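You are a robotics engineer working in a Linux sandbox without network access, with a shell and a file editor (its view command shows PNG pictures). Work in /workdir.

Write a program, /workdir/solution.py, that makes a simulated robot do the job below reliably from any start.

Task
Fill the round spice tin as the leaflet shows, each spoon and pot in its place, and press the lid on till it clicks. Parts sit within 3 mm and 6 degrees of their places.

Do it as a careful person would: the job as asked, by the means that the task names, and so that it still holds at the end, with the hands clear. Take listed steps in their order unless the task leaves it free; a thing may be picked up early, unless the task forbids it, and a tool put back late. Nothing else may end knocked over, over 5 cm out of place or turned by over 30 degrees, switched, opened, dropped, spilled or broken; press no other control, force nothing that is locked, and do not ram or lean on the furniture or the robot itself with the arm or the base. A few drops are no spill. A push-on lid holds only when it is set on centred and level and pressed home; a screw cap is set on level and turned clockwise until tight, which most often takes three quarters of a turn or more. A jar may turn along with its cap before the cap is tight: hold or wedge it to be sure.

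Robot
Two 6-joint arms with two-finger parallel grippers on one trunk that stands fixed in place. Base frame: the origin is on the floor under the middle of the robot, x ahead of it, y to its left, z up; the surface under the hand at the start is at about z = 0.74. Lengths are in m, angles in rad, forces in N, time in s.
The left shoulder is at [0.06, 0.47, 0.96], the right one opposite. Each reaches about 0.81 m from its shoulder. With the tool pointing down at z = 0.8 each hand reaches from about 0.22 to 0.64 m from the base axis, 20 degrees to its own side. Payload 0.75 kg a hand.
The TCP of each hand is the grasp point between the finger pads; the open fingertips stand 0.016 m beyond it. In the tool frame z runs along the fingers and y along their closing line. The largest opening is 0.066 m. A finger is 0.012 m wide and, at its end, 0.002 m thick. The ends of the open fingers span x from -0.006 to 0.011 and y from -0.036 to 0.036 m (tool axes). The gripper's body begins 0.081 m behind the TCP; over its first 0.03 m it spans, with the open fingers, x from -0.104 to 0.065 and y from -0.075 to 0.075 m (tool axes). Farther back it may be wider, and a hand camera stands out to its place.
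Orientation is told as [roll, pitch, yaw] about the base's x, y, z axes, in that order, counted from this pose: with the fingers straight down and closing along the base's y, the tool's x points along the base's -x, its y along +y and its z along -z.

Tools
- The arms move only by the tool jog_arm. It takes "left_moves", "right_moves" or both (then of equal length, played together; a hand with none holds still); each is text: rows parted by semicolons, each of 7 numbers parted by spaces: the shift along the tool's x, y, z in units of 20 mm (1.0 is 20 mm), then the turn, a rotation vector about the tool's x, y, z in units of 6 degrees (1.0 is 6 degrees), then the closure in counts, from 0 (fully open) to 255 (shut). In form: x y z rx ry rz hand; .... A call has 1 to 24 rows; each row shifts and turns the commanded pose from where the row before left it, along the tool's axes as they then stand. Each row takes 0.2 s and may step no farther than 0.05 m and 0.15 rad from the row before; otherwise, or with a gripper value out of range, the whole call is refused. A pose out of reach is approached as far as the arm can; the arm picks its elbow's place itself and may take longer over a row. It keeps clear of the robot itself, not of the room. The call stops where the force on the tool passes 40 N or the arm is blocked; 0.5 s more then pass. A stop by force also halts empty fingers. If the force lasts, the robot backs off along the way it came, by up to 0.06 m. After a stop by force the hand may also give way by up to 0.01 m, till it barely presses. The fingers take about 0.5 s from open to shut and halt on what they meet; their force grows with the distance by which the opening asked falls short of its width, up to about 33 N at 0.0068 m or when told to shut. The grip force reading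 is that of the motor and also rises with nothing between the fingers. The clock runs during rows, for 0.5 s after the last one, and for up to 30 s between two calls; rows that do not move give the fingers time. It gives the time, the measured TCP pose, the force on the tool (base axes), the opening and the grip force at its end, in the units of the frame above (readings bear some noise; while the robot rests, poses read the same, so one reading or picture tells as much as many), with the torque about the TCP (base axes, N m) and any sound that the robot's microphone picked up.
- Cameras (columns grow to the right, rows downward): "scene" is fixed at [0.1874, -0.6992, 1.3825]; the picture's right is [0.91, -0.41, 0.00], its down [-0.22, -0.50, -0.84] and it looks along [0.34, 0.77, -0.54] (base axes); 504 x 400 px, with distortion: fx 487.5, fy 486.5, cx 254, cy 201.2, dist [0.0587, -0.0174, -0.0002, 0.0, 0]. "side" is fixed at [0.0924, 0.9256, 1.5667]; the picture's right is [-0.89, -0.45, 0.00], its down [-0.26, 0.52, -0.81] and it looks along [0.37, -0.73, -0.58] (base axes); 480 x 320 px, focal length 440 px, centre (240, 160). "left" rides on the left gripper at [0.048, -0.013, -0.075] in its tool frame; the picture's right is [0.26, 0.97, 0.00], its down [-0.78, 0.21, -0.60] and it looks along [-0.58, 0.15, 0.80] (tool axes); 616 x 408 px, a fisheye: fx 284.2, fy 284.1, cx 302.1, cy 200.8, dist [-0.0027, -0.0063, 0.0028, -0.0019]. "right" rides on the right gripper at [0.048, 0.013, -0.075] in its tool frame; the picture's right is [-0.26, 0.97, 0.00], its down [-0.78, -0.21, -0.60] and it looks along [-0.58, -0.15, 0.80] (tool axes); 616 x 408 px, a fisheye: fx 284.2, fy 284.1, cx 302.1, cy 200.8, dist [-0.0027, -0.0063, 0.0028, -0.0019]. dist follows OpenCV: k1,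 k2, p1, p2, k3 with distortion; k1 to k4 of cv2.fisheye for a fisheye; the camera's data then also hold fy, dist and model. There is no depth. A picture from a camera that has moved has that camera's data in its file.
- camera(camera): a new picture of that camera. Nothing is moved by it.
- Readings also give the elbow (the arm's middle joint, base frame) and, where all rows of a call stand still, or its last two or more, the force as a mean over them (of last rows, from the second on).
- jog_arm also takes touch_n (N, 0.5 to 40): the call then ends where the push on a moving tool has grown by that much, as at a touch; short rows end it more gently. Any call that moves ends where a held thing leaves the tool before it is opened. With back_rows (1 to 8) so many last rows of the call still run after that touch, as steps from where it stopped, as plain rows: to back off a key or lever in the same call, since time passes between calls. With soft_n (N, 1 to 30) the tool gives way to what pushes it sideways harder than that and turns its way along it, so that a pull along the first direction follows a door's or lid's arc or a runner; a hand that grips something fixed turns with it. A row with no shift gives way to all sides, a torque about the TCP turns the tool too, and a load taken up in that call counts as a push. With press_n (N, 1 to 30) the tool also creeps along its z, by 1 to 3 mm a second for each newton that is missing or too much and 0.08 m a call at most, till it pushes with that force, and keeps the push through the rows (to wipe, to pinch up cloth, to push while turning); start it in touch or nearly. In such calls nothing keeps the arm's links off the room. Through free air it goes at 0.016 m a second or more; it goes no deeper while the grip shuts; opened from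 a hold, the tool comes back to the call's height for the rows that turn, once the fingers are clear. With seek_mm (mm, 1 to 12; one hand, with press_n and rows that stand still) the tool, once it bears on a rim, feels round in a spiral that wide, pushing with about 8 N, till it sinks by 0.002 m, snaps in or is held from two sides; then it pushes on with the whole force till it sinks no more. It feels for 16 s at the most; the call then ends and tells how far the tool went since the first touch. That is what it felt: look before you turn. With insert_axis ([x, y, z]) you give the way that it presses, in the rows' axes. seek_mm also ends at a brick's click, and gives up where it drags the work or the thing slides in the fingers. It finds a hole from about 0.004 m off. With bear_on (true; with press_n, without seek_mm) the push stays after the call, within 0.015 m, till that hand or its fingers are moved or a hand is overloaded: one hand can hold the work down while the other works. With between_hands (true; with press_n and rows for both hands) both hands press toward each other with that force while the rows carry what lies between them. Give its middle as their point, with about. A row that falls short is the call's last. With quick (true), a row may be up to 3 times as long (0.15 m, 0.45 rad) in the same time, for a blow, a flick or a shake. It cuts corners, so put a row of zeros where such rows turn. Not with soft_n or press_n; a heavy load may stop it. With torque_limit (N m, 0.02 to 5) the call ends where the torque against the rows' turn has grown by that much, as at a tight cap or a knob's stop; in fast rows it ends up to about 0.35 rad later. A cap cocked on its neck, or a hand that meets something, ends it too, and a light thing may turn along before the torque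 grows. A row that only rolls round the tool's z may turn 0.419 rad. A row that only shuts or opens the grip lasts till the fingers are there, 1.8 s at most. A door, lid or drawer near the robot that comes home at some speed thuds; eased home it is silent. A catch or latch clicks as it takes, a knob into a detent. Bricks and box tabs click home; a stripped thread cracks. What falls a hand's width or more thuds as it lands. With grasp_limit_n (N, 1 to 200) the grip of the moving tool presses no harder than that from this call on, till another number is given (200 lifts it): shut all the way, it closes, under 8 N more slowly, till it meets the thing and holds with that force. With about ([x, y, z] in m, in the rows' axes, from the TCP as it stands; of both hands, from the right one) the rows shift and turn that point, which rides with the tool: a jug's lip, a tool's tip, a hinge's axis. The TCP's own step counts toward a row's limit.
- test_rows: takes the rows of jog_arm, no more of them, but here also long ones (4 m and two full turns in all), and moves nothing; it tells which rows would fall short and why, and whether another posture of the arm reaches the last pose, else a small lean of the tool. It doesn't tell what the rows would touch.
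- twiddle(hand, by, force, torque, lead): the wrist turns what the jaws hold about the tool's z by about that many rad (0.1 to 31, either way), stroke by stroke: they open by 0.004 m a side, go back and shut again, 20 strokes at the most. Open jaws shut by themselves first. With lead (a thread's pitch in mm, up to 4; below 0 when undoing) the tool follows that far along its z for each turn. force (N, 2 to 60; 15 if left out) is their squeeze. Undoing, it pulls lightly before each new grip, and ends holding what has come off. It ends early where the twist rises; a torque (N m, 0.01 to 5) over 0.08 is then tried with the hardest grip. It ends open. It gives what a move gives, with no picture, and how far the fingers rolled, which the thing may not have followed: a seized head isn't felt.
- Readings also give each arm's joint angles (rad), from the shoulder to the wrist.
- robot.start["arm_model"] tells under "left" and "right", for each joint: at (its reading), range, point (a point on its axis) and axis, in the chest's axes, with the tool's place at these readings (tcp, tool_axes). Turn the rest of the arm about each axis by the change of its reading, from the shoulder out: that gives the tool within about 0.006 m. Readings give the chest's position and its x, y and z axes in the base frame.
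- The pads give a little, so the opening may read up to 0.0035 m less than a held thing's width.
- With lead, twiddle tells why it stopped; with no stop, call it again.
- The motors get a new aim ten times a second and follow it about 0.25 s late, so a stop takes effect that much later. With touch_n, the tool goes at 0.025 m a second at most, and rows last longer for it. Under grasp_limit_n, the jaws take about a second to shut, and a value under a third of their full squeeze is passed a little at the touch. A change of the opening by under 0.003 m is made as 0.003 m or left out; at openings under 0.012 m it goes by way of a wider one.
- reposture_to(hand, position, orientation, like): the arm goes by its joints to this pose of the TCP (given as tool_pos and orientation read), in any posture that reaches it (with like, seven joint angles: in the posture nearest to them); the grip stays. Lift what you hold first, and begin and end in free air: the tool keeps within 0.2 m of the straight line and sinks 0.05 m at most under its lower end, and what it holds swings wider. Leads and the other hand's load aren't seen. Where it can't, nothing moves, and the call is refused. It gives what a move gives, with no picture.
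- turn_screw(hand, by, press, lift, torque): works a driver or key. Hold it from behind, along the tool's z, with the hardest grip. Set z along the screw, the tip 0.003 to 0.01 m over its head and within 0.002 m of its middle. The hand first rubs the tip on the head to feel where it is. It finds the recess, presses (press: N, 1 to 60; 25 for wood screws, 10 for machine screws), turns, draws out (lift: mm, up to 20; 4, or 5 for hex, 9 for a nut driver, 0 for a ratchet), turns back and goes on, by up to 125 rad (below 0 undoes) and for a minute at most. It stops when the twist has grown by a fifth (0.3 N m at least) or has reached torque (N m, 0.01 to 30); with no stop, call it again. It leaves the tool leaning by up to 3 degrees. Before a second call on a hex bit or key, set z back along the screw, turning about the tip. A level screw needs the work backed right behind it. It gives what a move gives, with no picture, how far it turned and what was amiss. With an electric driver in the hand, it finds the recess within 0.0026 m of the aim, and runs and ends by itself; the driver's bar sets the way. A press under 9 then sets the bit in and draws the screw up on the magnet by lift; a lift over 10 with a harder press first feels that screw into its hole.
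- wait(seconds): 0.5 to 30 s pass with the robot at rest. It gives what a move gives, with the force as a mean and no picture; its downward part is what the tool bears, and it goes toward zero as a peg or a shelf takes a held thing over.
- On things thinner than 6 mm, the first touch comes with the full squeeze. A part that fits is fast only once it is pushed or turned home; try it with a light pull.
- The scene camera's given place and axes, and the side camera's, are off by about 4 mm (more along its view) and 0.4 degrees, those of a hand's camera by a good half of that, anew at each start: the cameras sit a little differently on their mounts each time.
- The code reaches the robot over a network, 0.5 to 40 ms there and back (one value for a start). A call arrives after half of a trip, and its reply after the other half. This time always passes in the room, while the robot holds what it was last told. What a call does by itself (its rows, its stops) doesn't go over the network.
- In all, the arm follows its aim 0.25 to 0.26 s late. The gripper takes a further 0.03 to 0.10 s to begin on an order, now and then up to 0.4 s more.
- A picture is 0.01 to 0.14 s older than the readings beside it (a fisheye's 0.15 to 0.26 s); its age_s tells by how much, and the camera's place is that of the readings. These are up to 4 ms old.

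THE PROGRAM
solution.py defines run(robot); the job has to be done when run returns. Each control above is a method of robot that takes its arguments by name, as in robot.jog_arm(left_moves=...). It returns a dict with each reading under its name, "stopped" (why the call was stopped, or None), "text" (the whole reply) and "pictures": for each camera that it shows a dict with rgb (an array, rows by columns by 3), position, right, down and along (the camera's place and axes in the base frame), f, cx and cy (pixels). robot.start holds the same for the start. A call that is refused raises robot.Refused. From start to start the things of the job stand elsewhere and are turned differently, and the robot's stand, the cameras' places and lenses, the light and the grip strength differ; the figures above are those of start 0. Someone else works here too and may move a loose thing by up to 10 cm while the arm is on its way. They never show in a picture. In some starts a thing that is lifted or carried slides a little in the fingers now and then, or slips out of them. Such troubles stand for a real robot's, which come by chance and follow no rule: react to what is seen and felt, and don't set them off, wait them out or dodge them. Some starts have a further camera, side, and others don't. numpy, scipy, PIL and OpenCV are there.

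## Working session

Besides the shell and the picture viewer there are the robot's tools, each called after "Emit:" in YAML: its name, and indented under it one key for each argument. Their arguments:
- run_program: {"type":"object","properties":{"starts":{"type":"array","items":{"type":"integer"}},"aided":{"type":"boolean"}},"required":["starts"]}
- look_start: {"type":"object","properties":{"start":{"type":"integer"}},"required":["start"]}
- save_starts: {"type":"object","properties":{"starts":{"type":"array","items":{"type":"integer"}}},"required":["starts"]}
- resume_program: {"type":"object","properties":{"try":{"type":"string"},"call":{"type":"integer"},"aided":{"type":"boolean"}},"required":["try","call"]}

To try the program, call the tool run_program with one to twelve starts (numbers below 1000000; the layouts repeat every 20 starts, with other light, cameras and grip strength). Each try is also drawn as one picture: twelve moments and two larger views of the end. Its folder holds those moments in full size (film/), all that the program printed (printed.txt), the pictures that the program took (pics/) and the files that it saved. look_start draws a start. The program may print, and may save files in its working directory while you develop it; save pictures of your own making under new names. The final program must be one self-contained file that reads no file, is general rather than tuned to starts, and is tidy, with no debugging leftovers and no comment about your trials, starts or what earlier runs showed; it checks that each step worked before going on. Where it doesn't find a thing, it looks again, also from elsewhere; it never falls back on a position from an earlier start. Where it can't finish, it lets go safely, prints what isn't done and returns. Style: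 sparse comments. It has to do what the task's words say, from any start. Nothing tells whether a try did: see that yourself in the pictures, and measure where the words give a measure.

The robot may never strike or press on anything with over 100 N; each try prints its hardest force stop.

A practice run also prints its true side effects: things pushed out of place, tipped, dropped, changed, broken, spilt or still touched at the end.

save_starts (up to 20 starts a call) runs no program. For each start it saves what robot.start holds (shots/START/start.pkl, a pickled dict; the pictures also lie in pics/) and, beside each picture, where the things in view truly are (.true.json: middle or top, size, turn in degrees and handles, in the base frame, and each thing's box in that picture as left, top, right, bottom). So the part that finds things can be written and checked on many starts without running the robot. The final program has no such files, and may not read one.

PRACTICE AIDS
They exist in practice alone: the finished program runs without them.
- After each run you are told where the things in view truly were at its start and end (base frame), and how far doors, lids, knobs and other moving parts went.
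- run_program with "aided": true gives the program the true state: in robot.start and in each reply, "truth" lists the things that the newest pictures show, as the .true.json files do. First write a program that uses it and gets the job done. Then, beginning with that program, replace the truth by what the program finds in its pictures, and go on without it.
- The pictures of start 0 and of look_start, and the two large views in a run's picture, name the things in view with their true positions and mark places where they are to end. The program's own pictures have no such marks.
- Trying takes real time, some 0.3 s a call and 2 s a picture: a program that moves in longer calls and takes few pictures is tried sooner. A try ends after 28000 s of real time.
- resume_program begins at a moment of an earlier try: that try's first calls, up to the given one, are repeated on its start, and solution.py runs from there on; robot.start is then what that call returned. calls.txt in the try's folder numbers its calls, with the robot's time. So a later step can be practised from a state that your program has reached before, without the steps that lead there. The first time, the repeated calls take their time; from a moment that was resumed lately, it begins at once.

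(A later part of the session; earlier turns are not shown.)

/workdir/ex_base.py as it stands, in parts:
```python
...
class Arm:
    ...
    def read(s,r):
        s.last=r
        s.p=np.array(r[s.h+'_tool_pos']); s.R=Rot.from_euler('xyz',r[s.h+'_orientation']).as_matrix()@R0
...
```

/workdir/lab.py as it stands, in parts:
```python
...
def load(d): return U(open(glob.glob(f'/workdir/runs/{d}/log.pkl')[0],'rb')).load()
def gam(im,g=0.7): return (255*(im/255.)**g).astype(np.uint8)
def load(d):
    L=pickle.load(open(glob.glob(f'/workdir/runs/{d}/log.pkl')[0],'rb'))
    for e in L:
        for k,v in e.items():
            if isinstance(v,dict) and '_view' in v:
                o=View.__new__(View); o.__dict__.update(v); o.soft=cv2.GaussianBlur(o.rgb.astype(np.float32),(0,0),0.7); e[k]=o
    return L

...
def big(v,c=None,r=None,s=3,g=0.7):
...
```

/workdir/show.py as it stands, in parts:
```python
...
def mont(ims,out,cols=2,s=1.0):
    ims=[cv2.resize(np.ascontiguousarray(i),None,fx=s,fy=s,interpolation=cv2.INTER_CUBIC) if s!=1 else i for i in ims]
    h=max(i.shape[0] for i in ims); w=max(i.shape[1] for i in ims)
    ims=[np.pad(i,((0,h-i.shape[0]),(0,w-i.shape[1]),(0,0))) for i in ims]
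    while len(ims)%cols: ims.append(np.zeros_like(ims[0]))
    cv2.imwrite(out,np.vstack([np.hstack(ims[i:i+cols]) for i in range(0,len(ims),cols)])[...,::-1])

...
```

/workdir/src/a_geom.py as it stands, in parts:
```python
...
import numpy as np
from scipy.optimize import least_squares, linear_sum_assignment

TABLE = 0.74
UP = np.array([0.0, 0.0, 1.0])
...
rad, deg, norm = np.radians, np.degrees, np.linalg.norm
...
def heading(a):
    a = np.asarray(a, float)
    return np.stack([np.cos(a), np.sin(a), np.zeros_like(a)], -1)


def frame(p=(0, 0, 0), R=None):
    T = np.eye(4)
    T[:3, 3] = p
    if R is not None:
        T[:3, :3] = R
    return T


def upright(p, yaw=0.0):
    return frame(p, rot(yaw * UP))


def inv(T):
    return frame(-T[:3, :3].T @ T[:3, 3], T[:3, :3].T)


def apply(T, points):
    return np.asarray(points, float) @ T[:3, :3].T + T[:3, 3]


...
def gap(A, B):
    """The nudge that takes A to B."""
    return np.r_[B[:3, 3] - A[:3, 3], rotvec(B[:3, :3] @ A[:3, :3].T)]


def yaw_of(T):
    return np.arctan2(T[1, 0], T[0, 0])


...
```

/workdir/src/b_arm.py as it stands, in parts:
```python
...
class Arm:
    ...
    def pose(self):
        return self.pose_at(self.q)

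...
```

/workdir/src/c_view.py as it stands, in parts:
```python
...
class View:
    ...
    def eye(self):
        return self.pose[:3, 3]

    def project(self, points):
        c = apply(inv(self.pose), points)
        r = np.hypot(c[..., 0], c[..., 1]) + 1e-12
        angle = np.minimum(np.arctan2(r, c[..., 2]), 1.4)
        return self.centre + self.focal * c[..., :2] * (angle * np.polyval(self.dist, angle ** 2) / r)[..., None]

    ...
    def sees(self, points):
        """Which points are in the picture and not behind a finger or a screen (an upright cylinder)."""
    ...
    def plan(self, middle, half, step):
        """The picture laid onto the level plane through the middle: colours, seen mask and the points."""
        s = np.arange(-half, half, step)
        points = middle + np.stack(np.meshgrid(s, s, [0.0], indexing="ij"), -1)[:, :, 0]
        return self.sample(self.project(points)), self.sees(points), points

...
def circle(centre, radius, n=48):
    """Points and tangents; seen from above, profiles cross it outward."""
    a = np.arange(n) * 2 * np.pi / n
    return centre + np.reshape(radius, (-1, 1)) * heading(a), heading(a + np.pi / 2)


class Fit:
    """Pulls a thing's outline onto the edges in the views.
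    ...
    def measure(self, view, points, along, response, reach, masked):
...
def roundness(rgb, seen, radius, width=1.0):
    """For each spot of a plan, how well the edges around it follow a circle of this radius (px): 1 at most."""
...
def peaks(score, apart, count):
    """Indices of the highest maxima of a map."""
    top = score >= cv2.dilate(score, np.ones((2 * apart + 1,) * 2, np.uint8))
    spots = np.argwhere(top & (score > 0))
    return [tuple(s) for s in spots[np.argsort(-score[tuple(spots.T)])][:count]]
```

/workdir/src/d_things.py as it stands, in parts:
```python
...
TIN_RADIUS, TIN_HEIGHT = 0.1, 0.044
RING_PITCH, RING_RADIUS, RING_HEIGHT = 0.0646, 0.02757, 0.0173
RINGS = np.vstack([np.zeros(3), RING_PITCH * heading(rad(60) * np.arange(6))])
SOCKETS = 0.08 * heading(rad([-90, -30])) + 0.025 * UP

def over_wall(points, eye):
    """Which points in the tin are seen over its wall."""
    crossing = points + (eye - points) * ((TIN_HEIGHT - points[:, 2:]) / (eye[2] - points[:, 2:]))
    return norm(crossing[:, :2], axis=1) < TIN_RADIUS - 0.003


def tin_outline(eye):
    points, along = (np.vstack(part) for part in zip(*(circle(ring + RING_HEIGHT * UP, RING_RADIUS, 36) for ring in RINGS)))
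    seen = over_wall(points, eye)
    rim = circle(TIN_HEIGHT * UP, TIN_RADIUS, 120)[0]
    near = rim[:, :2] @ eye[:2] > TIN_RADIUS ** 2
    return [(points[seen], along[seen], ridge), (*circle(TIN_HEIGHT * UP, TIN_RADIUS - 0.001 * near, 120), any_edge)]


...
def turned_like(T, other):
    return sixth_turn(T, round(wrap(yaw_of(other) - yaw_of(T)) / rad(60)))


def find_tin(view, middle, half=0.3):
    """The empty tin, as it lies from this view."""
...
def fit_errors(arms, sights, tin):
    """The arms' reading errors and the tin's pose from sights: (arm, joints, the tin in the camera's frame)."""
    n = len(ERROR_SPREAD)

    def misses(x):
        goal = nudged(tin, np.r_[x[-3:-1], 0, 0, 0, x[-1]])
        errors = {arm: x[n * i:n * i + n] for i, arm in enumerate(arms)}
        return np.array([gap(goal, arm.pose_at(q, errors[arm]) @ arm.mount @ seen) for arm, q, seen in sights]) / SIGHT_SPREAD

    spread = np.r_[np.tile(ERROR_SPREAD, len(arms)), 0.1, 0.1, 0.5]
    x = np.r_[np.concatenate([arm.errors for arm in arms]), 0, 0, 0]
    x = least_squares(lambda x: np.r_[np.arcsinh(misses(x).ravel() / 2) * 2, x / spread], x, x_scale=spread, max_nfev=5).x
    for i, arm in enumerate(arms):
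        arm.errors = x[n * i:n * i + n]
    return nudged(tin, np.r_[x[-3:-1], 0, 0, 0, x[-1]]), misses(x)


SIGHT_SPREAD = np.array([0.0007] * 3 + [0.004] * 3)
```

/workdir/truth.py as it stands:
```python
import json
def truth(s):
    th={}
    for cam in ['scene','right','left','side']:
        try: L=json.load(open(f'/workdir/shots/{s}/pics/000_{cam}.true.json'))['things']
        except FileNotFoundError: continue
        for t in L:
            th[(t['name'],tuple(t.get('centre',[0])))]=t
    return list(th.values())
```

Emit:
run_program:
  starts: [0,5,9]
  aided: true

```text
start 0: the program ran to its end; ended at 181 s after 137 calls; force stops 0; side effects: none; picture: runs/009_start0/film.png
truly, at the start (base frame, m): spice tin middle [0.422, -0.116, 0.762], turned -85.0 degrees; salt pot middle [0.403, 0.117, 0.767], turned 82.0 degrees; chilli pot middle [0.502, 0.047, 0.767], turned 90.0 degrees; turmeric pot middle [0.304, 0.123, 0.767], turned 108.0 degrees; cardamom pot middle [0.294, 0.043, 0.767], turned 87.0 degrees; cumin pot middle [0.556, 0.143, 0.767], turned 91.0 degrees; pepper pot middle [0.403, 0.04, 0.767], turned 110.0 degrees; coriander pot middle [0.486, 0.147, 0.767], turned 85.0 degrees; spice spoon middle [0.65, 0.121, 0.779], turned -86.0 degrees; spice spoon middle [0.655, 0.051, 0.779], turned -86.0 degrees; spice tin lid middle [0.668, -0.134, 0.772], turned 91.0 degrees; mister pump middle [0.409, 0.215, 0.817], turned -90.0 degrees; mister cap middle [0.33, 0.225, 0.765], turned 90.0 degrees; spray button middle [0.33, 0.288, 0.756], turned -90.0 degrees; mister bottle middle [0.39, 0.362, 0.81], turned -90.0 degrees; mister collar middle [0.41, 0.28, 0.76], turned 90.0 degrees
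truly, at the end (base frame, m): spice tin middle [0.422, -0.116, 0.762], turned -85.0 degrees; salt pot middle [0.403, 0.117, 0.767], turned 82.0 degrees; chilli pot middle [0.502, 0.047, 0.767], turned 90.0 degrees; turmeric pot middle [0.304, 0.123, 0.767], turned 108.0 degrees; cardamom pot middle [0.294, 0.043, 0.767], turned 87.0 degrees; cumin pot middle [0.556, 0.143, 0.767], turned 91.0 degrees; pepper pot middle [0.403, 0.04, 0.767], turned 110.0 degrees; coriander pot middle [0.486, 0.147, 0.767], turned 85.0 degrees; spice spoon middle [0.65, 0.121, 0.779], turned -86.0 degrees; spice spoon middle [0.655, 0.051, 0.779], turned -86.0 degrees; spice tin lid middle [0.668, -0.134, 0.772], turned 91.0 degrees; mister pump middle [0.409, 0.215, 0.817], turned -90.0 degrees; mister bottle middle [0.39, 0.362, 0.81], turned -90.0 degrees; spray button middle [0.33, 0.288, 0.756], turned -90.0 degrees; cone lid middle [0.317, -0.33, 0.75], turned 90.0 degrees; mister cap middle [0.33, 0.225, 0.765], turned 90.0 degrees
skip spoon

start 5: the program ran to its end; ended at 176 s after 134 calls; force stops 0; side effects: none; picture: runs/009_start5/film.png
truly, at the start (base frame, m): spice tin middle [0.391, -0.125, 0.762], turned -93.0 degrees; salt pot middle [0.403, 0.143, 0.767], turned 106.0 degrees; chilli pot middle [0.524, 0.029, 0.767], turned 75.0 degrees; turmeric pot middle [0.313, 0.139, 0.767], turned 79.0 degrees; cardamom pot middle [0.319, 0.028, 0.767], turned 117.0 degrees; cumin pot middle [0.555, 0.141, 0.767], turned 95.0 degrees; pepper pot middle [0.406, 0.059, 0.767], turned 74.0 degrees; coriander pot middle [0.48, 0.141, 0.767], turned 77.0 degrees; spice spoon middle [0.685, 0.141, 0.779], turned -95.0 degrees; spice spoon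 middle [0.68, 0.071, 0.779], turned -95.0 degrees; spice tin lid middle [0.649, -0.136, 0.772], turned 91.0 degrees; mister pump middle [0.409, 0.215, 0.817], turned -90.0 degrees; mister cap middle [0.33, 0.225, 0.765], turned 90.0 degrees; spray button middle [0.33, 0.288, 0.756], turned -90.0 degrees; mister collar middle [0.41, 0.28, 0.76], turned 90.0 degrees; cone lid middle [0.317, -0.33, 0.75], turned 90.0 degrees
truly, at the end (base frame, m): spice tin middle [0.391, -0.125, 0.762], turned -93.0 degrees; salt pot middle [0.403, 0.143, 0.767], turned 106.0 degrees; chilli pot middle [0.524, 0.029, 0.767], turned 75.0 degrees; turmeric pot middle [0.313, 0.139, 0.767], turned 79.0 degrees; cardamom pot middle [0.319, 0.028, 0.767], turned 117.0 degrees; cumin pot middle [0.555, 0.141, 0.767], turned 95.0 degrees; pepper pot middle [0.406, 0.059, 0.767], turned 74.0 degrees; coriander pot middle [0.48, 0.141, 0.767], turned 77.0 degrees; spice spoon middle [0.685, 0.141, 0.779], turned -95.0 degrees; spice spoon middle [0.68, 0.071, 0.779], turned -95.0 degrees; spice tin lid middle [0.649, -0.136, 0.772], turned 91.0 degrees; mister pump middle [0.409, 0.215, 0.817], turned -90.0 degrees; mister bottle middle [0.39, 0.362, 0.81], turned -90.0 degrees; spray button middle [0.33, 0.288, 0.756], turned -90.0 degrees; mister cap middle [0.33, 0.225, 0.765], turned 90.0 degrees; kulfi cone middle [0.426, -0.319, 0.764], turned -90.0 degrees
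skip spoon

start 9: the program ran to its end; ended at 171 s after 128 calls; force stops 0; side effects: none; picture: runs/009_start9/film.png
truly, at the start (base frame, m): spice tin middle [0.418, -0.108, 0.762], turned -86.0 degrees; salt pot middle [0.406, 0.134, 0.767], turned 90.0 degrees; chilli pot middle [0.478, 0.048, 0.767], turned 90.0 degrees; turmeric pot middle [0.336, 0.124, 0.767], turned 86.0 degrees; cardamom pot middle [0.332, 0.049, 0.767], turned 92.0 degrees; cumin pot middle [0.56, 0.103, 0.767], turned 61.0 degrees; pepper pot middle [0.405, 0.046, 0.767], turned 82.0 degrees; coriander pot middle [0.477, 0.136, 0.767], turned 99.0 degrees; spice spoon middle [0.677, 0.126, 0.779], turned -75.0 degrees; spice spoon middle [0.695, 0.058, 0.779], turned -75.0 degrees; spice tin lid middle [0.648, -0.113, 0.772], turned 91.0 degrees; mister pump middle [0.409, 0.215, 0.817], turned -90.0 degrees; mister cap middle [0.33, 0.225, 0.765], turned 90.0 degrees; kulfi cone middle [0.426, -0.319, 0.764], turned -90.0 degrees; cone lid middle [0.317, -0.33, 0.75], turned 90.0 degrees; spray button middle [0.33, 0.288, 0.756], turned -90.0 degrees
truly, at the end (base frame, m): spice tin middle [0.418, -0.108, 0.762], turned -86.0 degrees; salt pot middle [0.406, 0.134, 0.767], turned 90.0 degrees; chilli pot middle [0.478, 0.048, 0.767], turned 90.0 degrees; turmeric pot middle [0.336, 0.124, 0.767], turned 86.0 degrees; cardamom pot middle [0.332, 0.049, 0.767], turned 92.0 degrees; cumin pot middle [0.56, 0.103, 0.767], turned 61.0 degrees; pepper pot middle [0.405, 0.046, 0.767], turned 82.0 degrees; coriander pot middle [0.477, 0.136, 0.767], turned 99.0 degrees; spice spoon middle [0.677, 0.126, 0.779], turned -75.0 degrees; spice spoon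 middle [0.695, 0.058, 0.779], turned -75.0 degrees; spice tin lid middle [0.648, -0.113, 0.772], turned 91.0 degrees; mister pump middle [0.409, 0.215, 0.817], turned -90.0 degrees; mister bottle middle [0.39, 0.362, 0.81], turned -90.0 degrees; kulfi cone middle [0.426, -0.319, 0.764], turned -90.0 degrees; cone lid middle [0.317, -0.33, 0.75], turned 90.0 degrees; mister cap middle [0.33, 0.225, 0.765], turned 90.0 degrees
skip spoon
skip spoon
skip spoon
```

```bash
cd /workdir && cat > an10.py <<'E'
from lab import *
for s in (0,5,9):
    L=load(f'009_start{s}'); c=[e for e in L if e['tag']=='calib'][0]
    print(s,c['tin'][:3,3]*1e3,deg(yaw_of(c['tin'])),c['tints'],(c['misses']*SIGHT_SPREAD*1e3).std(0),np.array([e['share'] or 0 for e in L if e['tag']=='cal']))
    for e in c['errors']: print('   ',e[:15]*1e3)
L=load('009_start0'); S=[e for e in L if e['tag']=='shot' and e['kind']!='high']
print([e['kind'] for e in S])
mont([gam(e['v'].rgb) for e in S if e['kind'] in('survey','lid','pot')][:11],'v/f.png',3,0.95)
E
python3 an10.py
```

```text
0 [ 427.51 -115.74  740.  ] -85.48395880679877 [ 0.   -0.01 -0.03  0.03  0.4   0.42] [0.36 0.25 0.52 3.66 2.33 1.31] [0.74 0.75 0.79 0.8  0.78 0.85 0.82 0.83 0.83 0.81 0.76 0.8  0.74 0.74 0.79 0.72 0.82]
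    [ -0.96  -2.72  -0.17  -1.15  -5.57  -1.4   15.53   2.04   3.47 -62.89 -28.35 -15.9    3.38  -2.61   3.56]
    [  0.94   2.63  -1.79   8.34   6.97  -0.74  -8.36  -8.51  -1.49  19.96 -19.97  13.28   0.91  -3.12  -7.36]
5 [ 394.34 -117.95  740.  ] -93.27221722761631 [-0.03 -0.05 -0.07 -0.03  0.42  0.45] [1.78 3.49 0.67 7.69 3.99 2.65] [0.78 0.76 0.83 0.84 0.79 0.87 0.8  0.   0.78 0.88 0.8  0.82 0.74 0.   0.   0.8 ]
    [  1.11   1.06  -0.37  -1.03   2.29   1.43 -15.86  -1.07  -4.85  38.44 -11.95   1.49   0.72   0.13  -0.35]
    [ -1.26  -1.     1.16  -3.34  -4.5    1.07  11.92  -1.66   6.25 -92.49   6.4  -23.65   1.35   0.02  -0.09]
9 [ 420.33 -112.68  740.  ] -87.07070901251537 [ 0.   -0.02 -0.03  0.02  0.42  0.43] [0.36 0.59 0.37 6.09 2.76 2.79] [0.78 0.76 0.77 0.74 0.69 0.77 0.86 0.8  0.83 0.81 0.8  0.82 0.79 0.82 0.8  0.85]
    [ -0.96  -2.37  -1.01  -7.57   1.21  -0.63   6.95   2.56  -9.18 -19.3   -8.81  30.21   1.51  -0.2   -0.07]
    [  0.93   2.47  -0.55   2.47  -2.13  -1.26 -14.06   2.81  -3.46 -14.33  29.85  38.33   0.32  -1.79   1.61]
['survey', 'survey', 'socket', 'socket', 'socket', 'socket', 'lid', 'lid', 'lid', 'pot', 'pot', 'pot', 'pot', 'survey', 'survey', 'spoon', 'spoon', 'spoon', 'spoon', 'spoon']
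```

View /workdir/v/f.png

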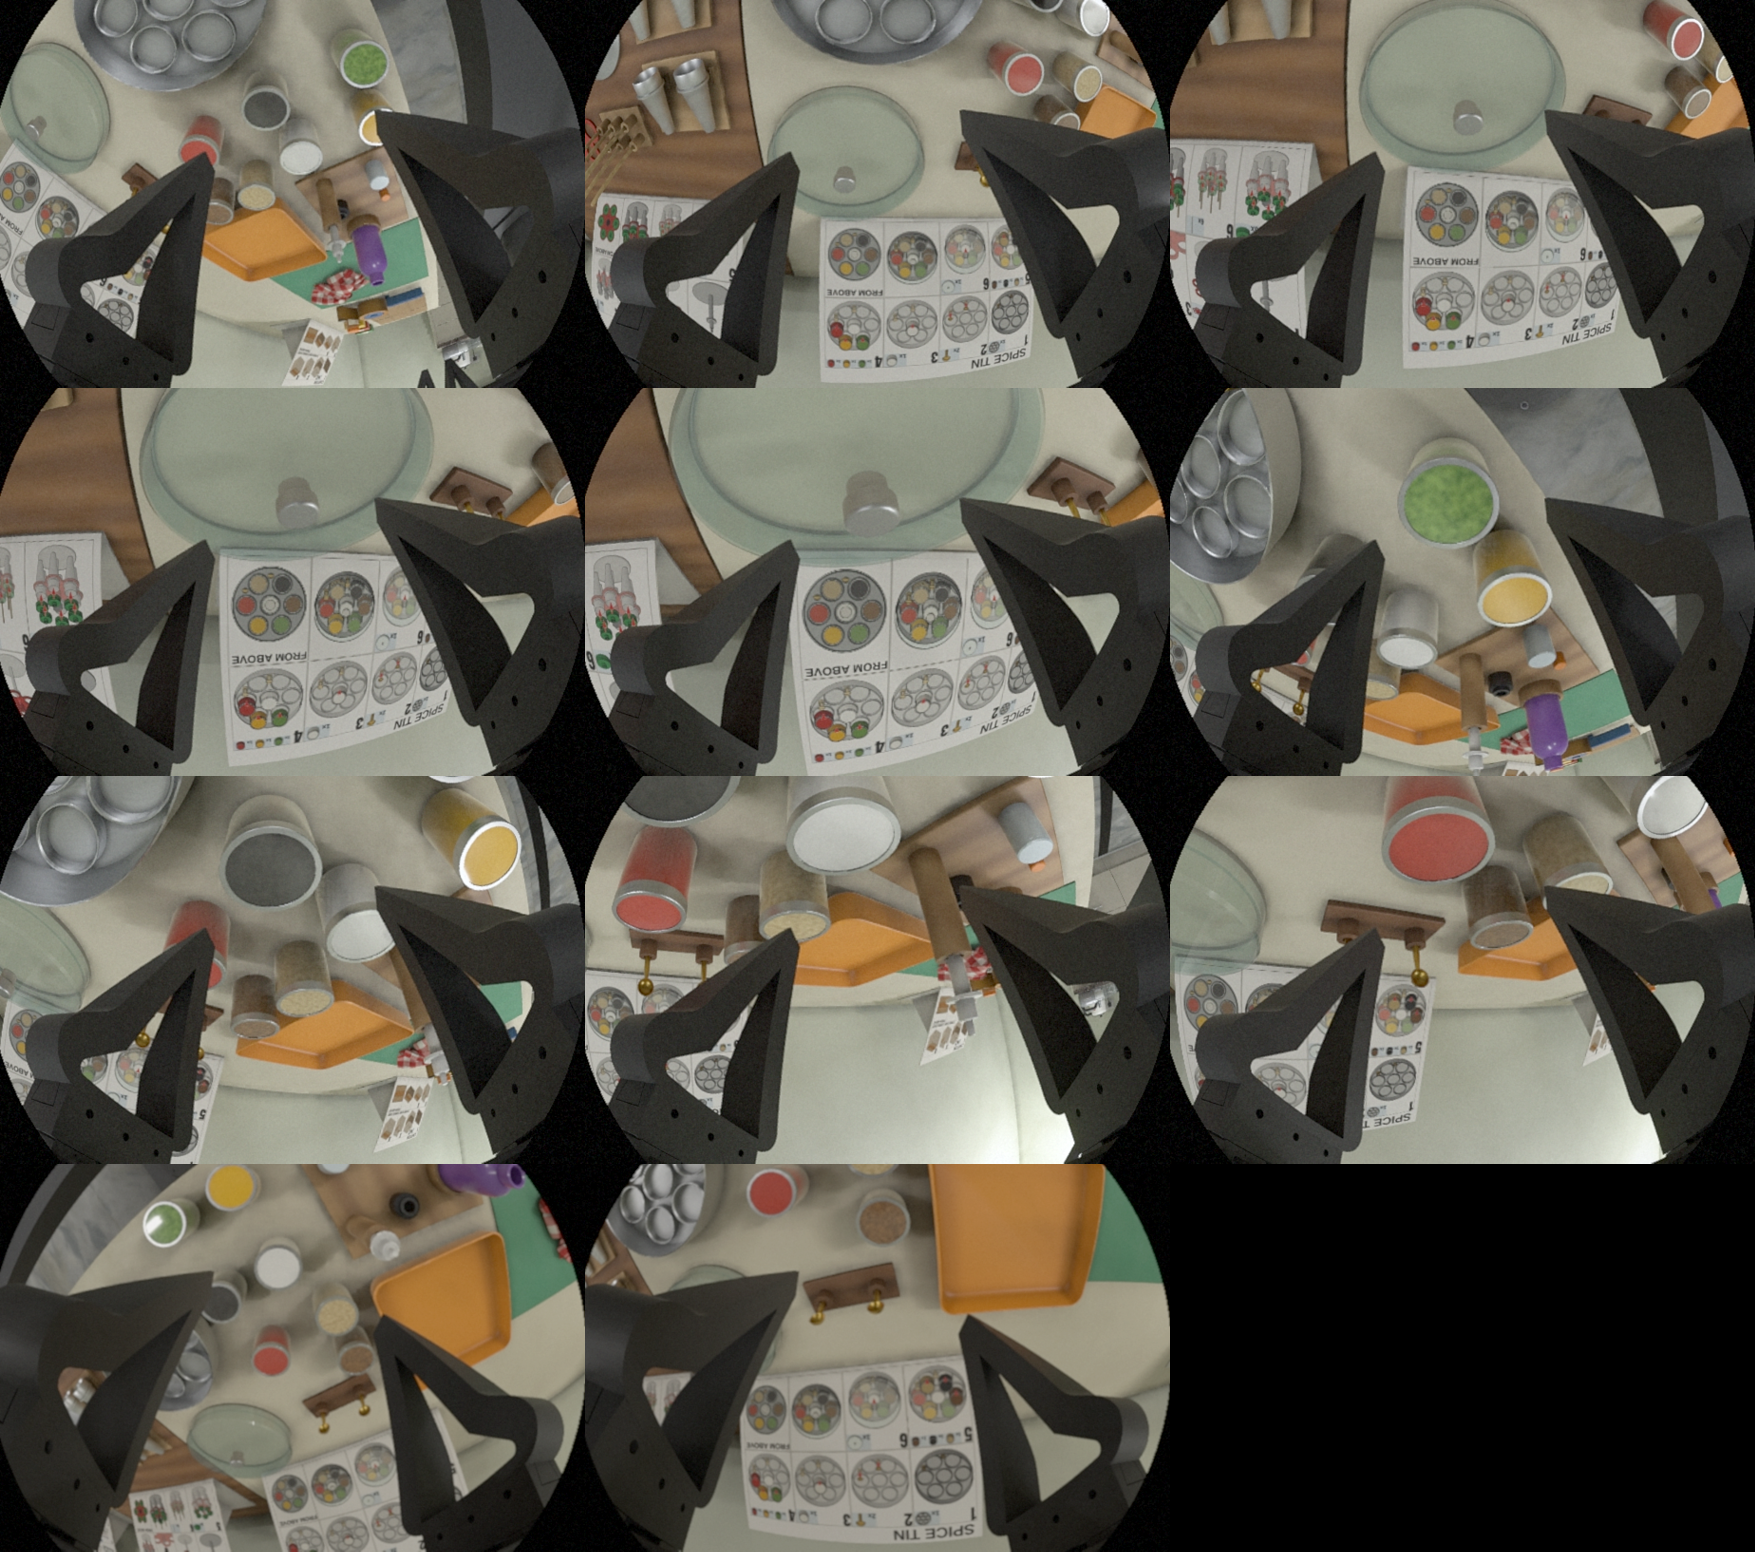

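```bash
cd /workdir && cat > an11.py <<'E'
from lab import *
np.set_printoptions(precision=1,formatter={'float':lambda x:'%5.1f'%x})
for s in (5,9):
    L=load(f'009_start{s}'); c=[e for e in L if e['tag']=='calib'][0]; E=[e for e in L if e['tag']=='cal' and e['T'] is not None]
    for e,m in zip(E,c['misses']): print(e['h'][0],e['v'].q,m*SIGHT_SPREAD*1e3,'sd',np.sqrt(np.diag(np.linalg.inv(e['w'])))*0.35*1e3,'%.2f'%e['share'])
E
python3 an11.py
```

```text
r [  0.9   0.5   1.5   0.0   1.1  -0.0] [ -0.0 -19.2   0.5 -16.5  -3.1  -1.8] sd [  0.0   0.0   0.1   1.5   1.6   0.6] 0.78
r [  0.9   0.2   2.2   0.0   0.2  -0.0] [ -1.3 -16.7  -0.2  -0.8   1.2   5.7] sd [  0.1   0.0   0.1   0.8   0.8   0.7] 0.76
r [  0.5   0.3   1.9   0.6   0.8  -1.5] [ -0.7 -20.0  -0.6 -16.9  -4.2   1.0] sd [  0.0   0.1   0.1   0.9   0.9   0.7] 0.83
r [  0.7   0.5   1.5   0.0   1.2  -1.4] [  1.6 -19.5  -0.2 -15.9  -7.3  -0.0] sd [  0.0   0.1   0.1   1.8   1.8   0.7] 0.84
r [  0.9   0.7   1.1  -0.0   1.6  -0.0] [  0.2 -18.9   1.6   2.5   5.0  -2.4] sd [  0.0   0.0   0.1   2.3   2.4   0.6] 0.79
r [  0.9  -0.1   2.1   0.0   1.0   0.0] [  1.1 -18.6  -0.3 -11.0  -4.9  -3.6] sd [  0.2   0.1   0.2   1.5   1.5   1.0] 0.87
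r [  1.0   0.5   1.5  -0.0   1.2   1.4] [  0.2 -17.1   1.2   2.5  -7.0  -0.5] sd [  0.1   0.1   0.2   1.4   1.5   0.7] 0.80
r [  1.1   0.1   2.0  -0.1   0.9   0.8] [  0.8 -16.9   0.6  -1.3  -7.0   2.1] sd [  0.2   0.1   0.2   1.2   1.4   0.9] 0.78
r [  0.6   0.2   2.0   0.1   0.9  -0.8] [ -0.1 -19.5  -0.4 -11.5  -3.0  -1.6] sd [  0.1   0.1   0.2   1.4   1.1   0.8] 0.88
l [  1.1   0.6   1.4   0.0   0.5  -0.0] [  1.8 -10.6   0.1   4.1  -8.3  -4.6] sd [  0.1   0.1   0.1   0.8   0.8   0.9] 0.80
l [  1.3   0.8   1.0  -0.5   1.1   1.2] [  2.6 -12.0   1.2  -6.3  -7.2  -1.8] sd [  0.1   0.0   0.1   0.9   1.0   0.9] 0.82
l [  1.1   0.4   1.3  -0.0   1.2  -0.0] [  5.1 -10.5  -0.3   3.5  -8.6   2.4] sd [  0.2   0.2   0.3   1.8   1.6   1.2] 0.74
l [  1.2   0.7   1.1  -0.1   1.3   0.7] [  4.1 -12.1   0.6  -3.6  -9.3  -0.0] sd [  0.2   0.1   0.2   1.2   1.4   1.1] 0.80
r [  0.8   0.6   1.3  -0.0   1.2   0.0] [  0.0  -0.3  -0.5  -7.1  -2.2  -2.4] sd [  0.0   0.0   0.1   1.8   1.8   0.6] 0.78
r [  0.8   0.3   2.1  -0.0   0.3   0.0] [  0.1  -0.0  -0.1  -1.1  -2.8  -0.1] sd [  0.1   0.0   0.1   0.9   0.9   0.7] 0.76
r [  0.5   0.4   1.8   0.6   0.8  -1.4] [ -0.6   0.3   0.2  -0.4  -5.7  -2.7] sd [  0.0   0.1   0.1   1.0   1.0   0.7] 0.77
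r [  0.7   0.6   1.3   0.0   1.3  -1.4] [ -0.2   0.1  -0.4  -3.9   0.6   0.0] sd [  0.0   0.1   0.1   1.8   1.8   0.8] 0.74
r [  0.8   0.9   0.7   0.0   1.8  -0.0] [ -0.1   0.6   0.6  18.7  -1.4  -1.4] sd [  0.0   0.0   0.1   2.2   3.1   0.6] 0.69
r [  0.8  -0.0   2.0   0.0   1.0  -0.0] [  0.4   0.3  -0.4  -8.4   3.2  -5.9] sd [  0.2   0.1   0.2   1.6   1.7   1.1] 0.77
r [  0.9   0.6   1.3  -0.0   1.3   1.4] [ -0.1   0.3   0.4   1.0   3.4  -1.5] sd [  0.1   0.1   0.1   1.7   1.5   0.7] 0.86
r [  1.1   0.4   1.8  -0.6   0.8   1.4] [  0.4   0.3   0.4  -1.8   2.3  -0.3] sd [  0.1   0.0   0.1   1.0   1.0   0.7] 0.80
r [  1.0   0.3   1.8  -0.1   1.0   0.8] [  0.6   0.3  -0.3   0.8   0.8  -1.0] sd [  0.2   0.0   0.2   1.2   1.5   0.9] 0.83
r [  0.6   0.3   1.8   0.1   1.0  -0.8] [ -0.3  -0.0   0.1  -4.2  -0.4  -1.3] sd [  0.1   0.1   0.2   1.4   1.3   0.8] 0.81
l [  1.0   0.7   1.4   0.0   0.6  -0.0] [ -0.1   1.2   0.6   4.7   0.9   2.2] sd [  0.1   0.1   0.1   0.8   0.8   0.8] 0.80
l [  1.2   0.9   0.9  -0.4   1.1   1.1] [  0.6   0.9   0.4  -1.6  -1.1   5.6] sd [  0.1   0.0   0.1   0.9   0.9   0.7] 0.82
l [  1.0   0.5   1.2   0.0   1.2  -0.0] [  0.1   0.3  -0.5   4.8  -1.8   4.1] sd [  0.2   0.2   0.3   1.7   1.7   1.1] 0.79
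l [  0.8   0.9   0.9   0.4   1.1  -1.1] [ -0.1   1.9   0.2   4.0  -4.6   2.1] sd [  0.0   0.1   0.1   0.9   0.9   0.8] 0.82
l [  0.9   0.7   1.0   0.1   1.3  -0.7] [ -0.6   1.7   0.3   4.7  -1.6   2.6] sd [  0.1   0.2   0.2   1.5   1.2   0.9] 0.80
l [  1.1   0.8   1.0  -0.1   1.3   0.7] [  0.1   0.4   0.2  -1.4   4.5   2.8] sd [  0.2   0.1   0.2   1.2   1.3   1.0] 0.85
```

```bash
cd /workdir && python3 - <<'E'
s=open('src/d_things.py').read()
a=s.index('    x = least_squares(lambda x: np.r_[np.arcsinh'); b=s.index('    for i, arm in enumerate(arms):\n        arm.errors')
s=s[:a]+'''    J = np.array([(misses(x + d) - misses(x)).ravel() for d in np.diag(spread) * 1e-3]).T * 1e3
    for scale in (100, 10, 3, 2, 2):
        r = misses(x).ravel()
        w = 1 / (1 + (r / scale) ** 2)
        x = x - spread * np.linalg.solve(J.T @ (w[:, None] * J) + np.eye(len(x)), J.T @ (w * r) + x / spread)
'''+s[b:]
open('src/d_things.py','w').write(s)
s=open('src/a_geom.py').read()
s=s.replace("least_squares, ","")
open('src/a_geom.py','w').write(s)
E
cat > an12.py <<'E'
from lab import *
L=load('009_start0'); c=[e for e in L if e['tag']=='calib'][0]; S=[e for e in L if e['tag']=='shot']
ims=[]
for e in [e for e in S if e['kind']=='socket']:
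    v=e['v']; f=Fit([v],tin_outline,c['tin'],[.003]*3+[.01]*3); print(gap(c['tin'],f.pose)*1e3,f.share)
    for k in (0,1):
        C=apply(f.pose,SOCKETS[k]); im,d=big(v,v.project(C),32,6,0.8); d(v.project(apply(f.pose,circle(SOCKETS[k],.0075,24)[0]))); ims.append(im)
for e in [e for e in S if e['kind']=='spoon'][1:]:
    v=e['v']; P=min(([.65,.121,.778],[.655,.051,.778]),key=lambda p:abs(v.project(p)[0]-300)); im,d=big(v,v.project(np.array(P)+[.005,0,0]),64,3,0.8); ims.append(im)
mont(ims,'v/f.png',4)
E
python3 an12.py
```

```text
[-1.2   0.49  0.49  5.87  2.28  2.7 ] 0.6692913385826772
[ 0.19 -0.42  0.48  2.65  4.21  0.4 ] 0.6941580756013745
[-0.54  0.14  0.13  0.02  1.25 -1.16] 0.738255033557047
[-0.49  0.59 -0.06  1.49  4.76 -0.61] 0.7947019867549668
```

View /workdir/v/f.png

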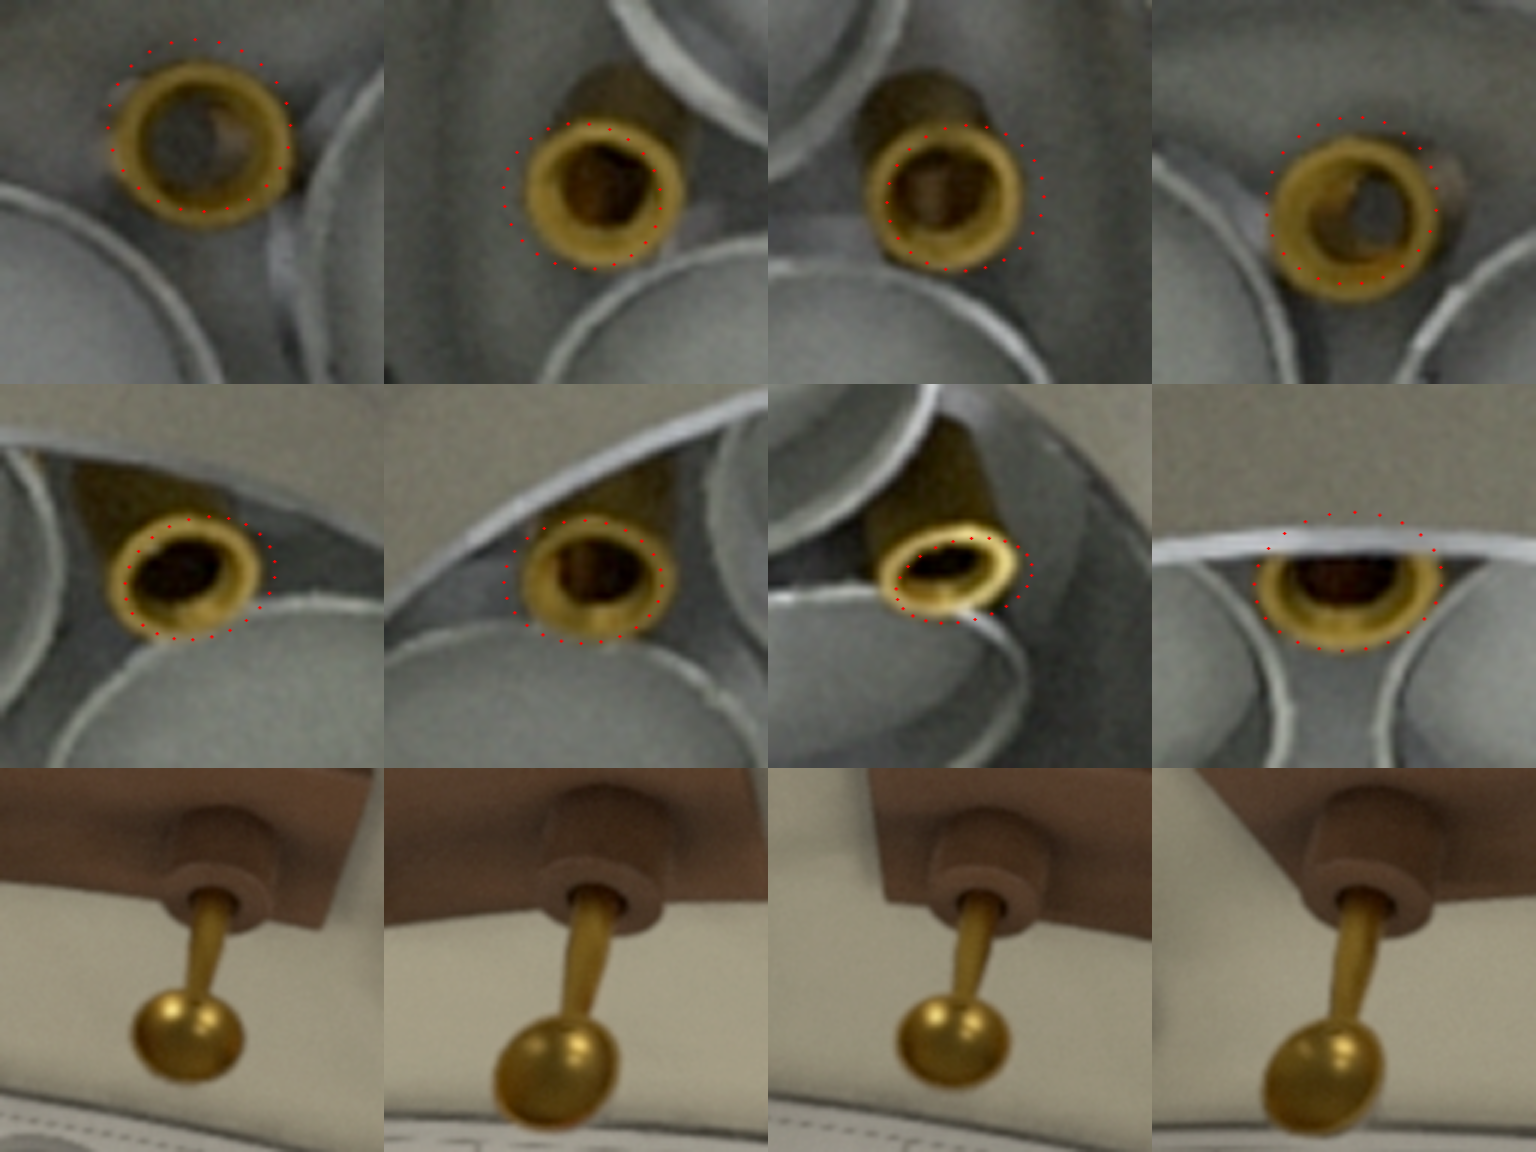

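```bash
cd /workdir && cat > geom.py <<'E'
from lab import *
import lab
V=[]
for s in (0,5,9):
    L=load(f'009_start{s}'); c=[e for e in L if e['tag']=='calib'][0]
    for e in L:
        if e['tag']=='cal' and e['T'] is not None: V.append([e['v'],turned_like(e['T'],c['tin'])])
        if e['tag']=='shot' and e['kind']=='socket':
            f=find_tin(e['v'],c['tin'][:3,3],.16)
            if f: V.append([e['v'],turned_like(f.pose,c['tin'])])
# pitch, ring r, ring h, near rim r, socket pitch, socket r, socket h
g=np.array([.0646,.02757,.0173,.099,.0782,.0075,.025])
def outline(g,eye,g0):
    def pts(g):
        R=np.vstack([np.zeros(3),g[0]*heading(rad(60)*np.arange(6))])
        p,a=(np.vstack(x) for x in zip(*(circle(r+g[2]*UP,g[1],36) for r in R)))
        rim=circle(TIN_HEIGHT*UP,.1,120)[0]; near=rim[:,:2]@eye[:2]>.01
        S=g[4]*heading(rad([-90,-30]))+g[6]*UP
        sp,sa=(np.vstack(x) for x in zip(*(circle(c,g[5],24) for c in S)))
        far=((sp-np.repeat(S,24,0))*(eye-sp))[:,:2].sum(1)<0
        return p,a,circle(TIN_HEIGHT*UP,np.where(near,g[3],.1),120),sp,sa,far
    p0,_,_,sp0,_,far=pts(g0); p,a,rim,sp,sa,_=pts(g); m=over_wall(p0,eye); k=far&over_wall(sp0,eye)
    return [(p[m],a[m],ridge),(*rim,any_edge),(sp[k],sa[k],leaves_brass)]
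for it in range(4):
    H=np.zeros((7,7)); b=np.zeros(7); sh=[]
    for e in V:
        v=e[0]; f=Fit([v],lambda eye:outline(g,eye,g),e[1],[.01]*3+[.1]*3,(4,2,2)); e[1]=T=f.pose; eye=apply(inv(T),v.eye); sh.append(f.share)
        rows=[];G=[]
        for i,(p,a,r) in enumerate(outline(g,eye,g)):
            if not len(p): continue
            seen=v.sees(apply(T,p))
            if not seen.any(): continue
            m=f.measure(v,p[seen],a[seen],r,2,False); rows.append(m)
            G.append(np.array([(((outline(g+d,eye,g)[i][0]-p)[seen]@T[:3,:3].T)*m[:,:3]).sum(1)/1e-5 for d in np.eye(7)*1e-5]).T)
        m=np.vstack(rows); G=np.vstack(G); w=np.sqrt((m[:,7]>1)/(1+(m[:,6]/.6)**2)**2)[:,None]
        J=m[:,:6]*w; Pm=np.eye(len(J))-J@np.linalg.pinv(J); G=Pm@(G*w); r=Pm@(m[:,6]*w[:,0]); H+=G.T@G; b+=G.T@r
    g=g+np.linalg.solve(H,b); print(g*1e3,np.mean(sh))
E
python3 geom.py
```

```text
[64.59 27.57 17.39 98.79 78.23  7.59 25.01] 0.7616682300720929
[64.59 27.58 17.43 98.65 78.25  7.66 24.99] 0.769161516781278
[64.59 27.58 17.47 98.55 78.27  7.71 24.99] 0.7699644605680953
[64.59 27.58 17.49 98.49 78.3   7.75 24.99] 0.7728325316319672
```

```bash
cd /workdir && python3 - <<'E'
s=open('src/d_things.py').read()
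s=s.replace("0.0646, 0.02757, 0.0173","0.0646, 0.0276, 0.0175").replace("SOCKETS = 0.08 *","SOCKETS = 0.0783 *").replace("TIN_RADIUS - 0.001 * near","TIN_RADIUS - 0.0015 * near")
open('src/d_things.py','w').write(s)
E
cat > an13.py <<'E'
from lab import *
L=load('009_start0'); S=[e for e in L if e['tag']=='shot']
ims=[]
P=[e['v'] for e in S if e['kind']=='pot']
for v,c in ((P[0],(.294,.043)),(P[1],(.403,.04)),(P[1],(.304,.123)),(P[2],(.403,.117)),(P[2],(.502,.047)),(P[3],(.502,.047))):
    rgb,seen,pts=v.plan(np.array([*c,.794]),.05,.001); r=roundness(rgb,seen,25)+roundness(rgb,seen,21.5); p=pts[peaks(r,5,1)[0]]
    f=Fit([v],lambda e:[(*circle(np.zeros(3),.0215),any_edge)],frame(p),[.003,.003,1e-4,1e-4,1e-4,1e-4],(3,2,2)); print(r.max(),f.pose[:3,3]*1e3,f.share)
    im,d=big(v,v.project(p-.02*UP),75,4,.8); c=f.pose[:3,3]
    d(v.project(circle(c,.025)[0])); d(v.project(circle(c,.0215)[0]),(0,0,255)); d(v.project(circle(c-.007*UP,.025)[0]),(0,255,0)); d(v.project(circle(c-.054*UP,.025)[0]),(255,0,255)); ims.append(im)
mont(ims,'v/f.png',3)
E
python3 an13.py
```

```text
1.4906332 [300.95  45.61 794.  ] 0.3125
1.5389571 [410.36  42.58 794.  ] 0.3333333333333333
1.8714412 [307.57 126.38 794.  ] 0.5142857142857142
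1.5390227 [410.31 120.34 794.  ] 0.3333333333333333
1.6225977 [514.55  46.01 794.  ] 0.375
1.6568192 [509.89  49.31 794.  ] 0.2708333333333333
```

View /workdir/v/f.png

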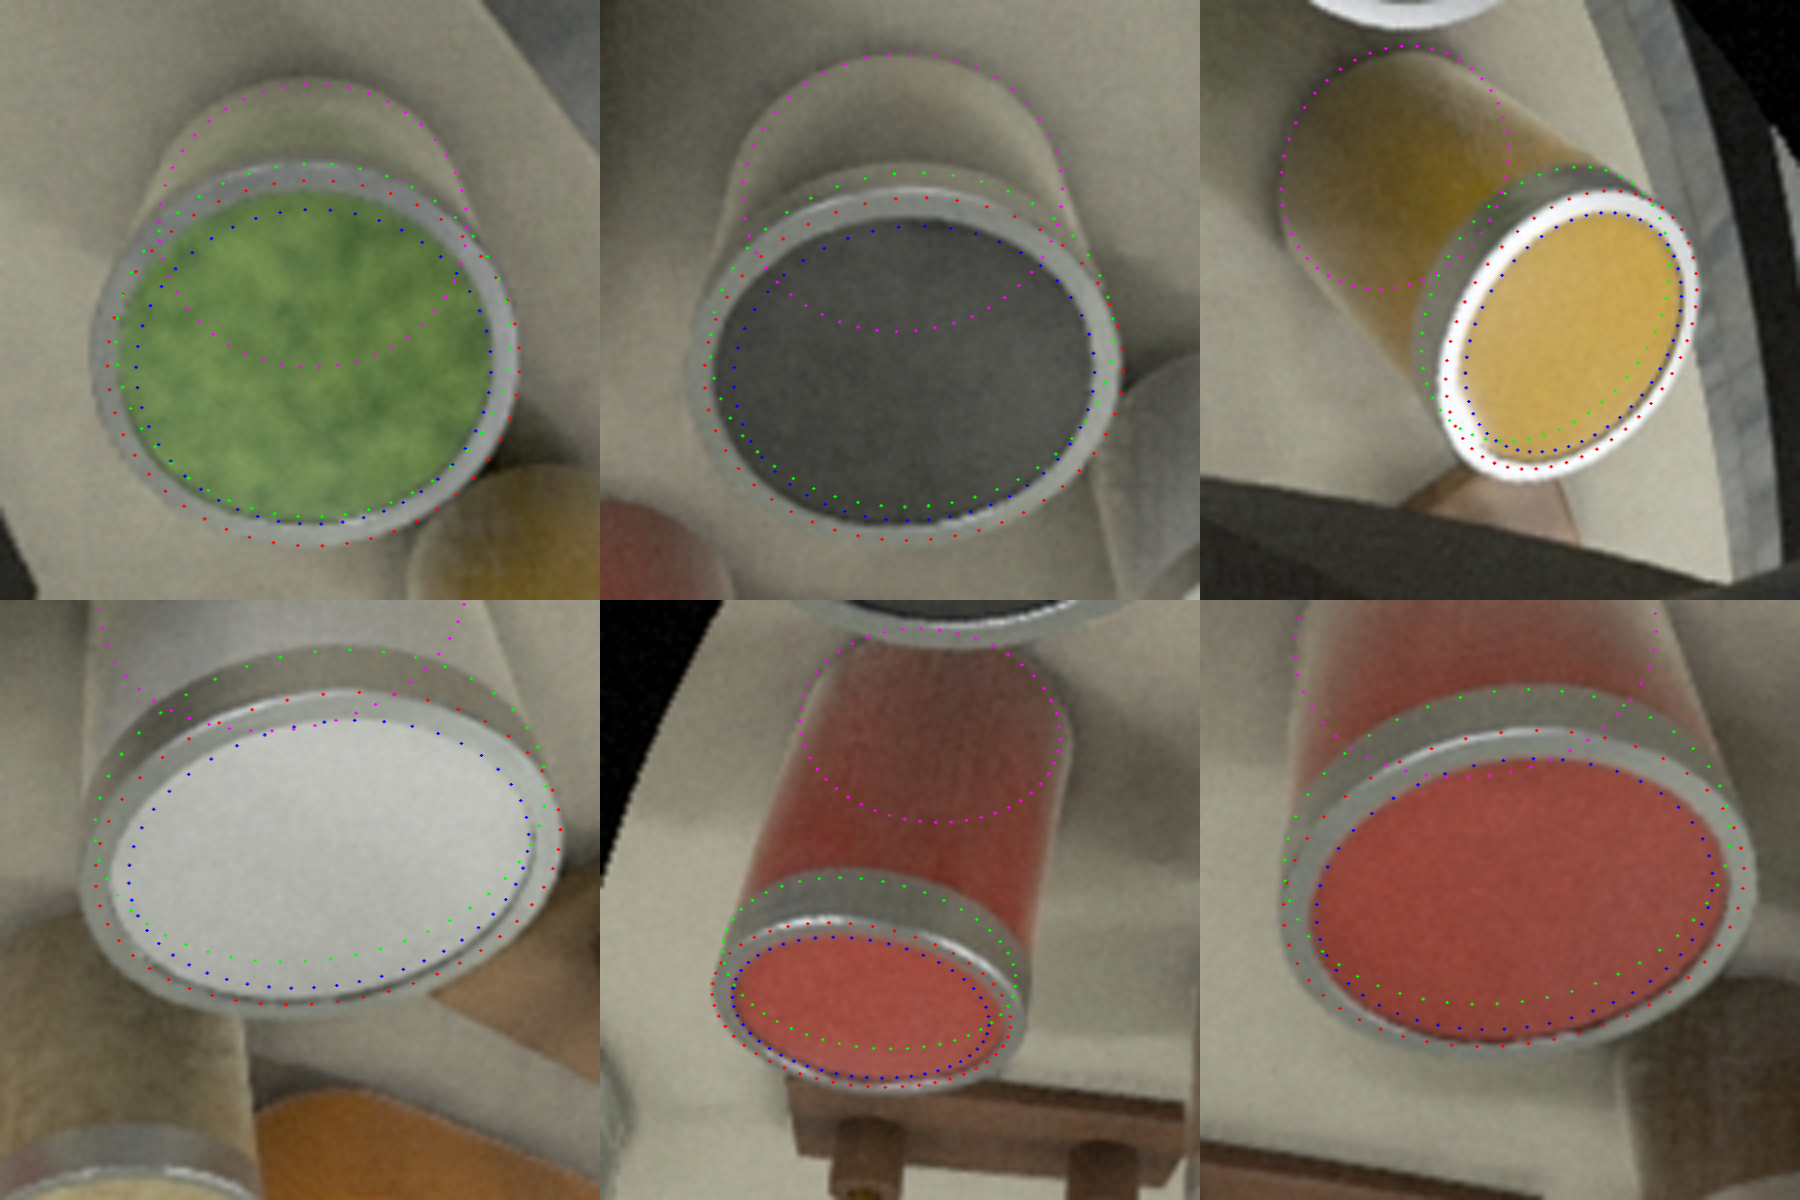

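```bash
cd /workdir && cat > geom2.py <<'E'
from lab import *
from truth import truth
for s in (0,9):
    L=load(f'009_start{s}'); c=[e for e in L if e['tag']=='calib'][0]; tr={t['name']:t for t in truth(s)}
    t=tr['spice tin']; T0=upright([*t['centre'][:2],TABLE],rad(t['yaw'])); V=[]
    for e in L:
        if e['tag']=='cal' and e['T'] is not None:
            v=e['v']; f=Fit([v],tin_outline,turned_like(e['T'],c['tin']),[.01]*3+[.1]*3,(4,2,2)); v.tool=T0@inv(f.pose)@v.tool; V.append(v)
    for n in ('chilli','pepper','cardamom','turmeric'):
        p=np.array([*tr[n+' pot']['centre'][:2],.794]); out=[]
        for r in np.arange(.021,.0241,.0005):
            f=Fit(V,lambda e:[(*circle(np.zeros(3),r),any_edge)],frame(p),[.003,.003,.003,1e-4,1e-4,1e-4],(3,2,2)); out.append((f.share,r,f.pose[:3,3]-p))
        b=max(out,key=lambda o:o[0]); print(s,n,np.array([o[0] for o in out]),b[1],b[2]*1e3)
        for v in V:
            r=.0225; f=Fit([v],lambda e:[(*circle(np.zeros(3),r),any_edge)],frame(p+b[2]),[.005,.005,.005,1e-4,1e-4,1e-4],(3,2,2))
            if f.count>38: print('     ',(f.pose[:3,3]-p)*1e3,end='')
        print()
E
python3 geom2.py
```

```text
0 chilli [0.3  0.43 0.43 0.41 0.39 0.39 0.37] 0.021500000000000002 [-1.59  1.43  1.13]

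0 pepper [0.7  0.8  0.68 0.44 0.46 0.57 0.61] 0.021500000000000002 [-0.93  0.62  2.43]
      [ 2.32  4.36 -0.95]      [ 3.4   5.37 -1.11]      [ 2.46  1.39 -5.3 ]      [ 4.61  4.6  -3.5 ]
0 cardamom [0.29 0.36 0.44 0.42 0.52 0.59 0.61] 0.024000000000000004 [-2.26 -0.91  1.19]

0 turmeric [0.37 0.48 0.47 0.54 0.59 0.62 0.66] 0.024000000000000004 [-2.97  0.51  0.75]

9 chilli [0.41 0.5  0.49 0.41 0.39 0.43 0.4 ] 0.021500000000000002 [-0.68  1.55  1.95]
      [ 1.83  0.25 -3.33]
9 pepper [0.56 0.73 0.67 0.42 0.35 0.51 0.55] 0.021500000000000002 [-1.07  0.99  2.57]
      [ 2.75  4.42 -0.76]      [ 2.84  3.85 -0.42]      [ 2.38  0.66 -4.58]      [-0.36 -0.71 -4.5 ]
9 cardamom [0.4  0.47 0.62 0.51 0.43 0.44 0.39] 0.022000000000000002 [-0.75  0.29  2.03]
      [0.16 1.77 0.71]      [ 0.3   1.14 -0.99]
9 turmeric [0.33 0.39 0.44 0.48 0.49 0.53 0.59] 0.024000000000000004 [-1.31 -1.33  3.18]
```

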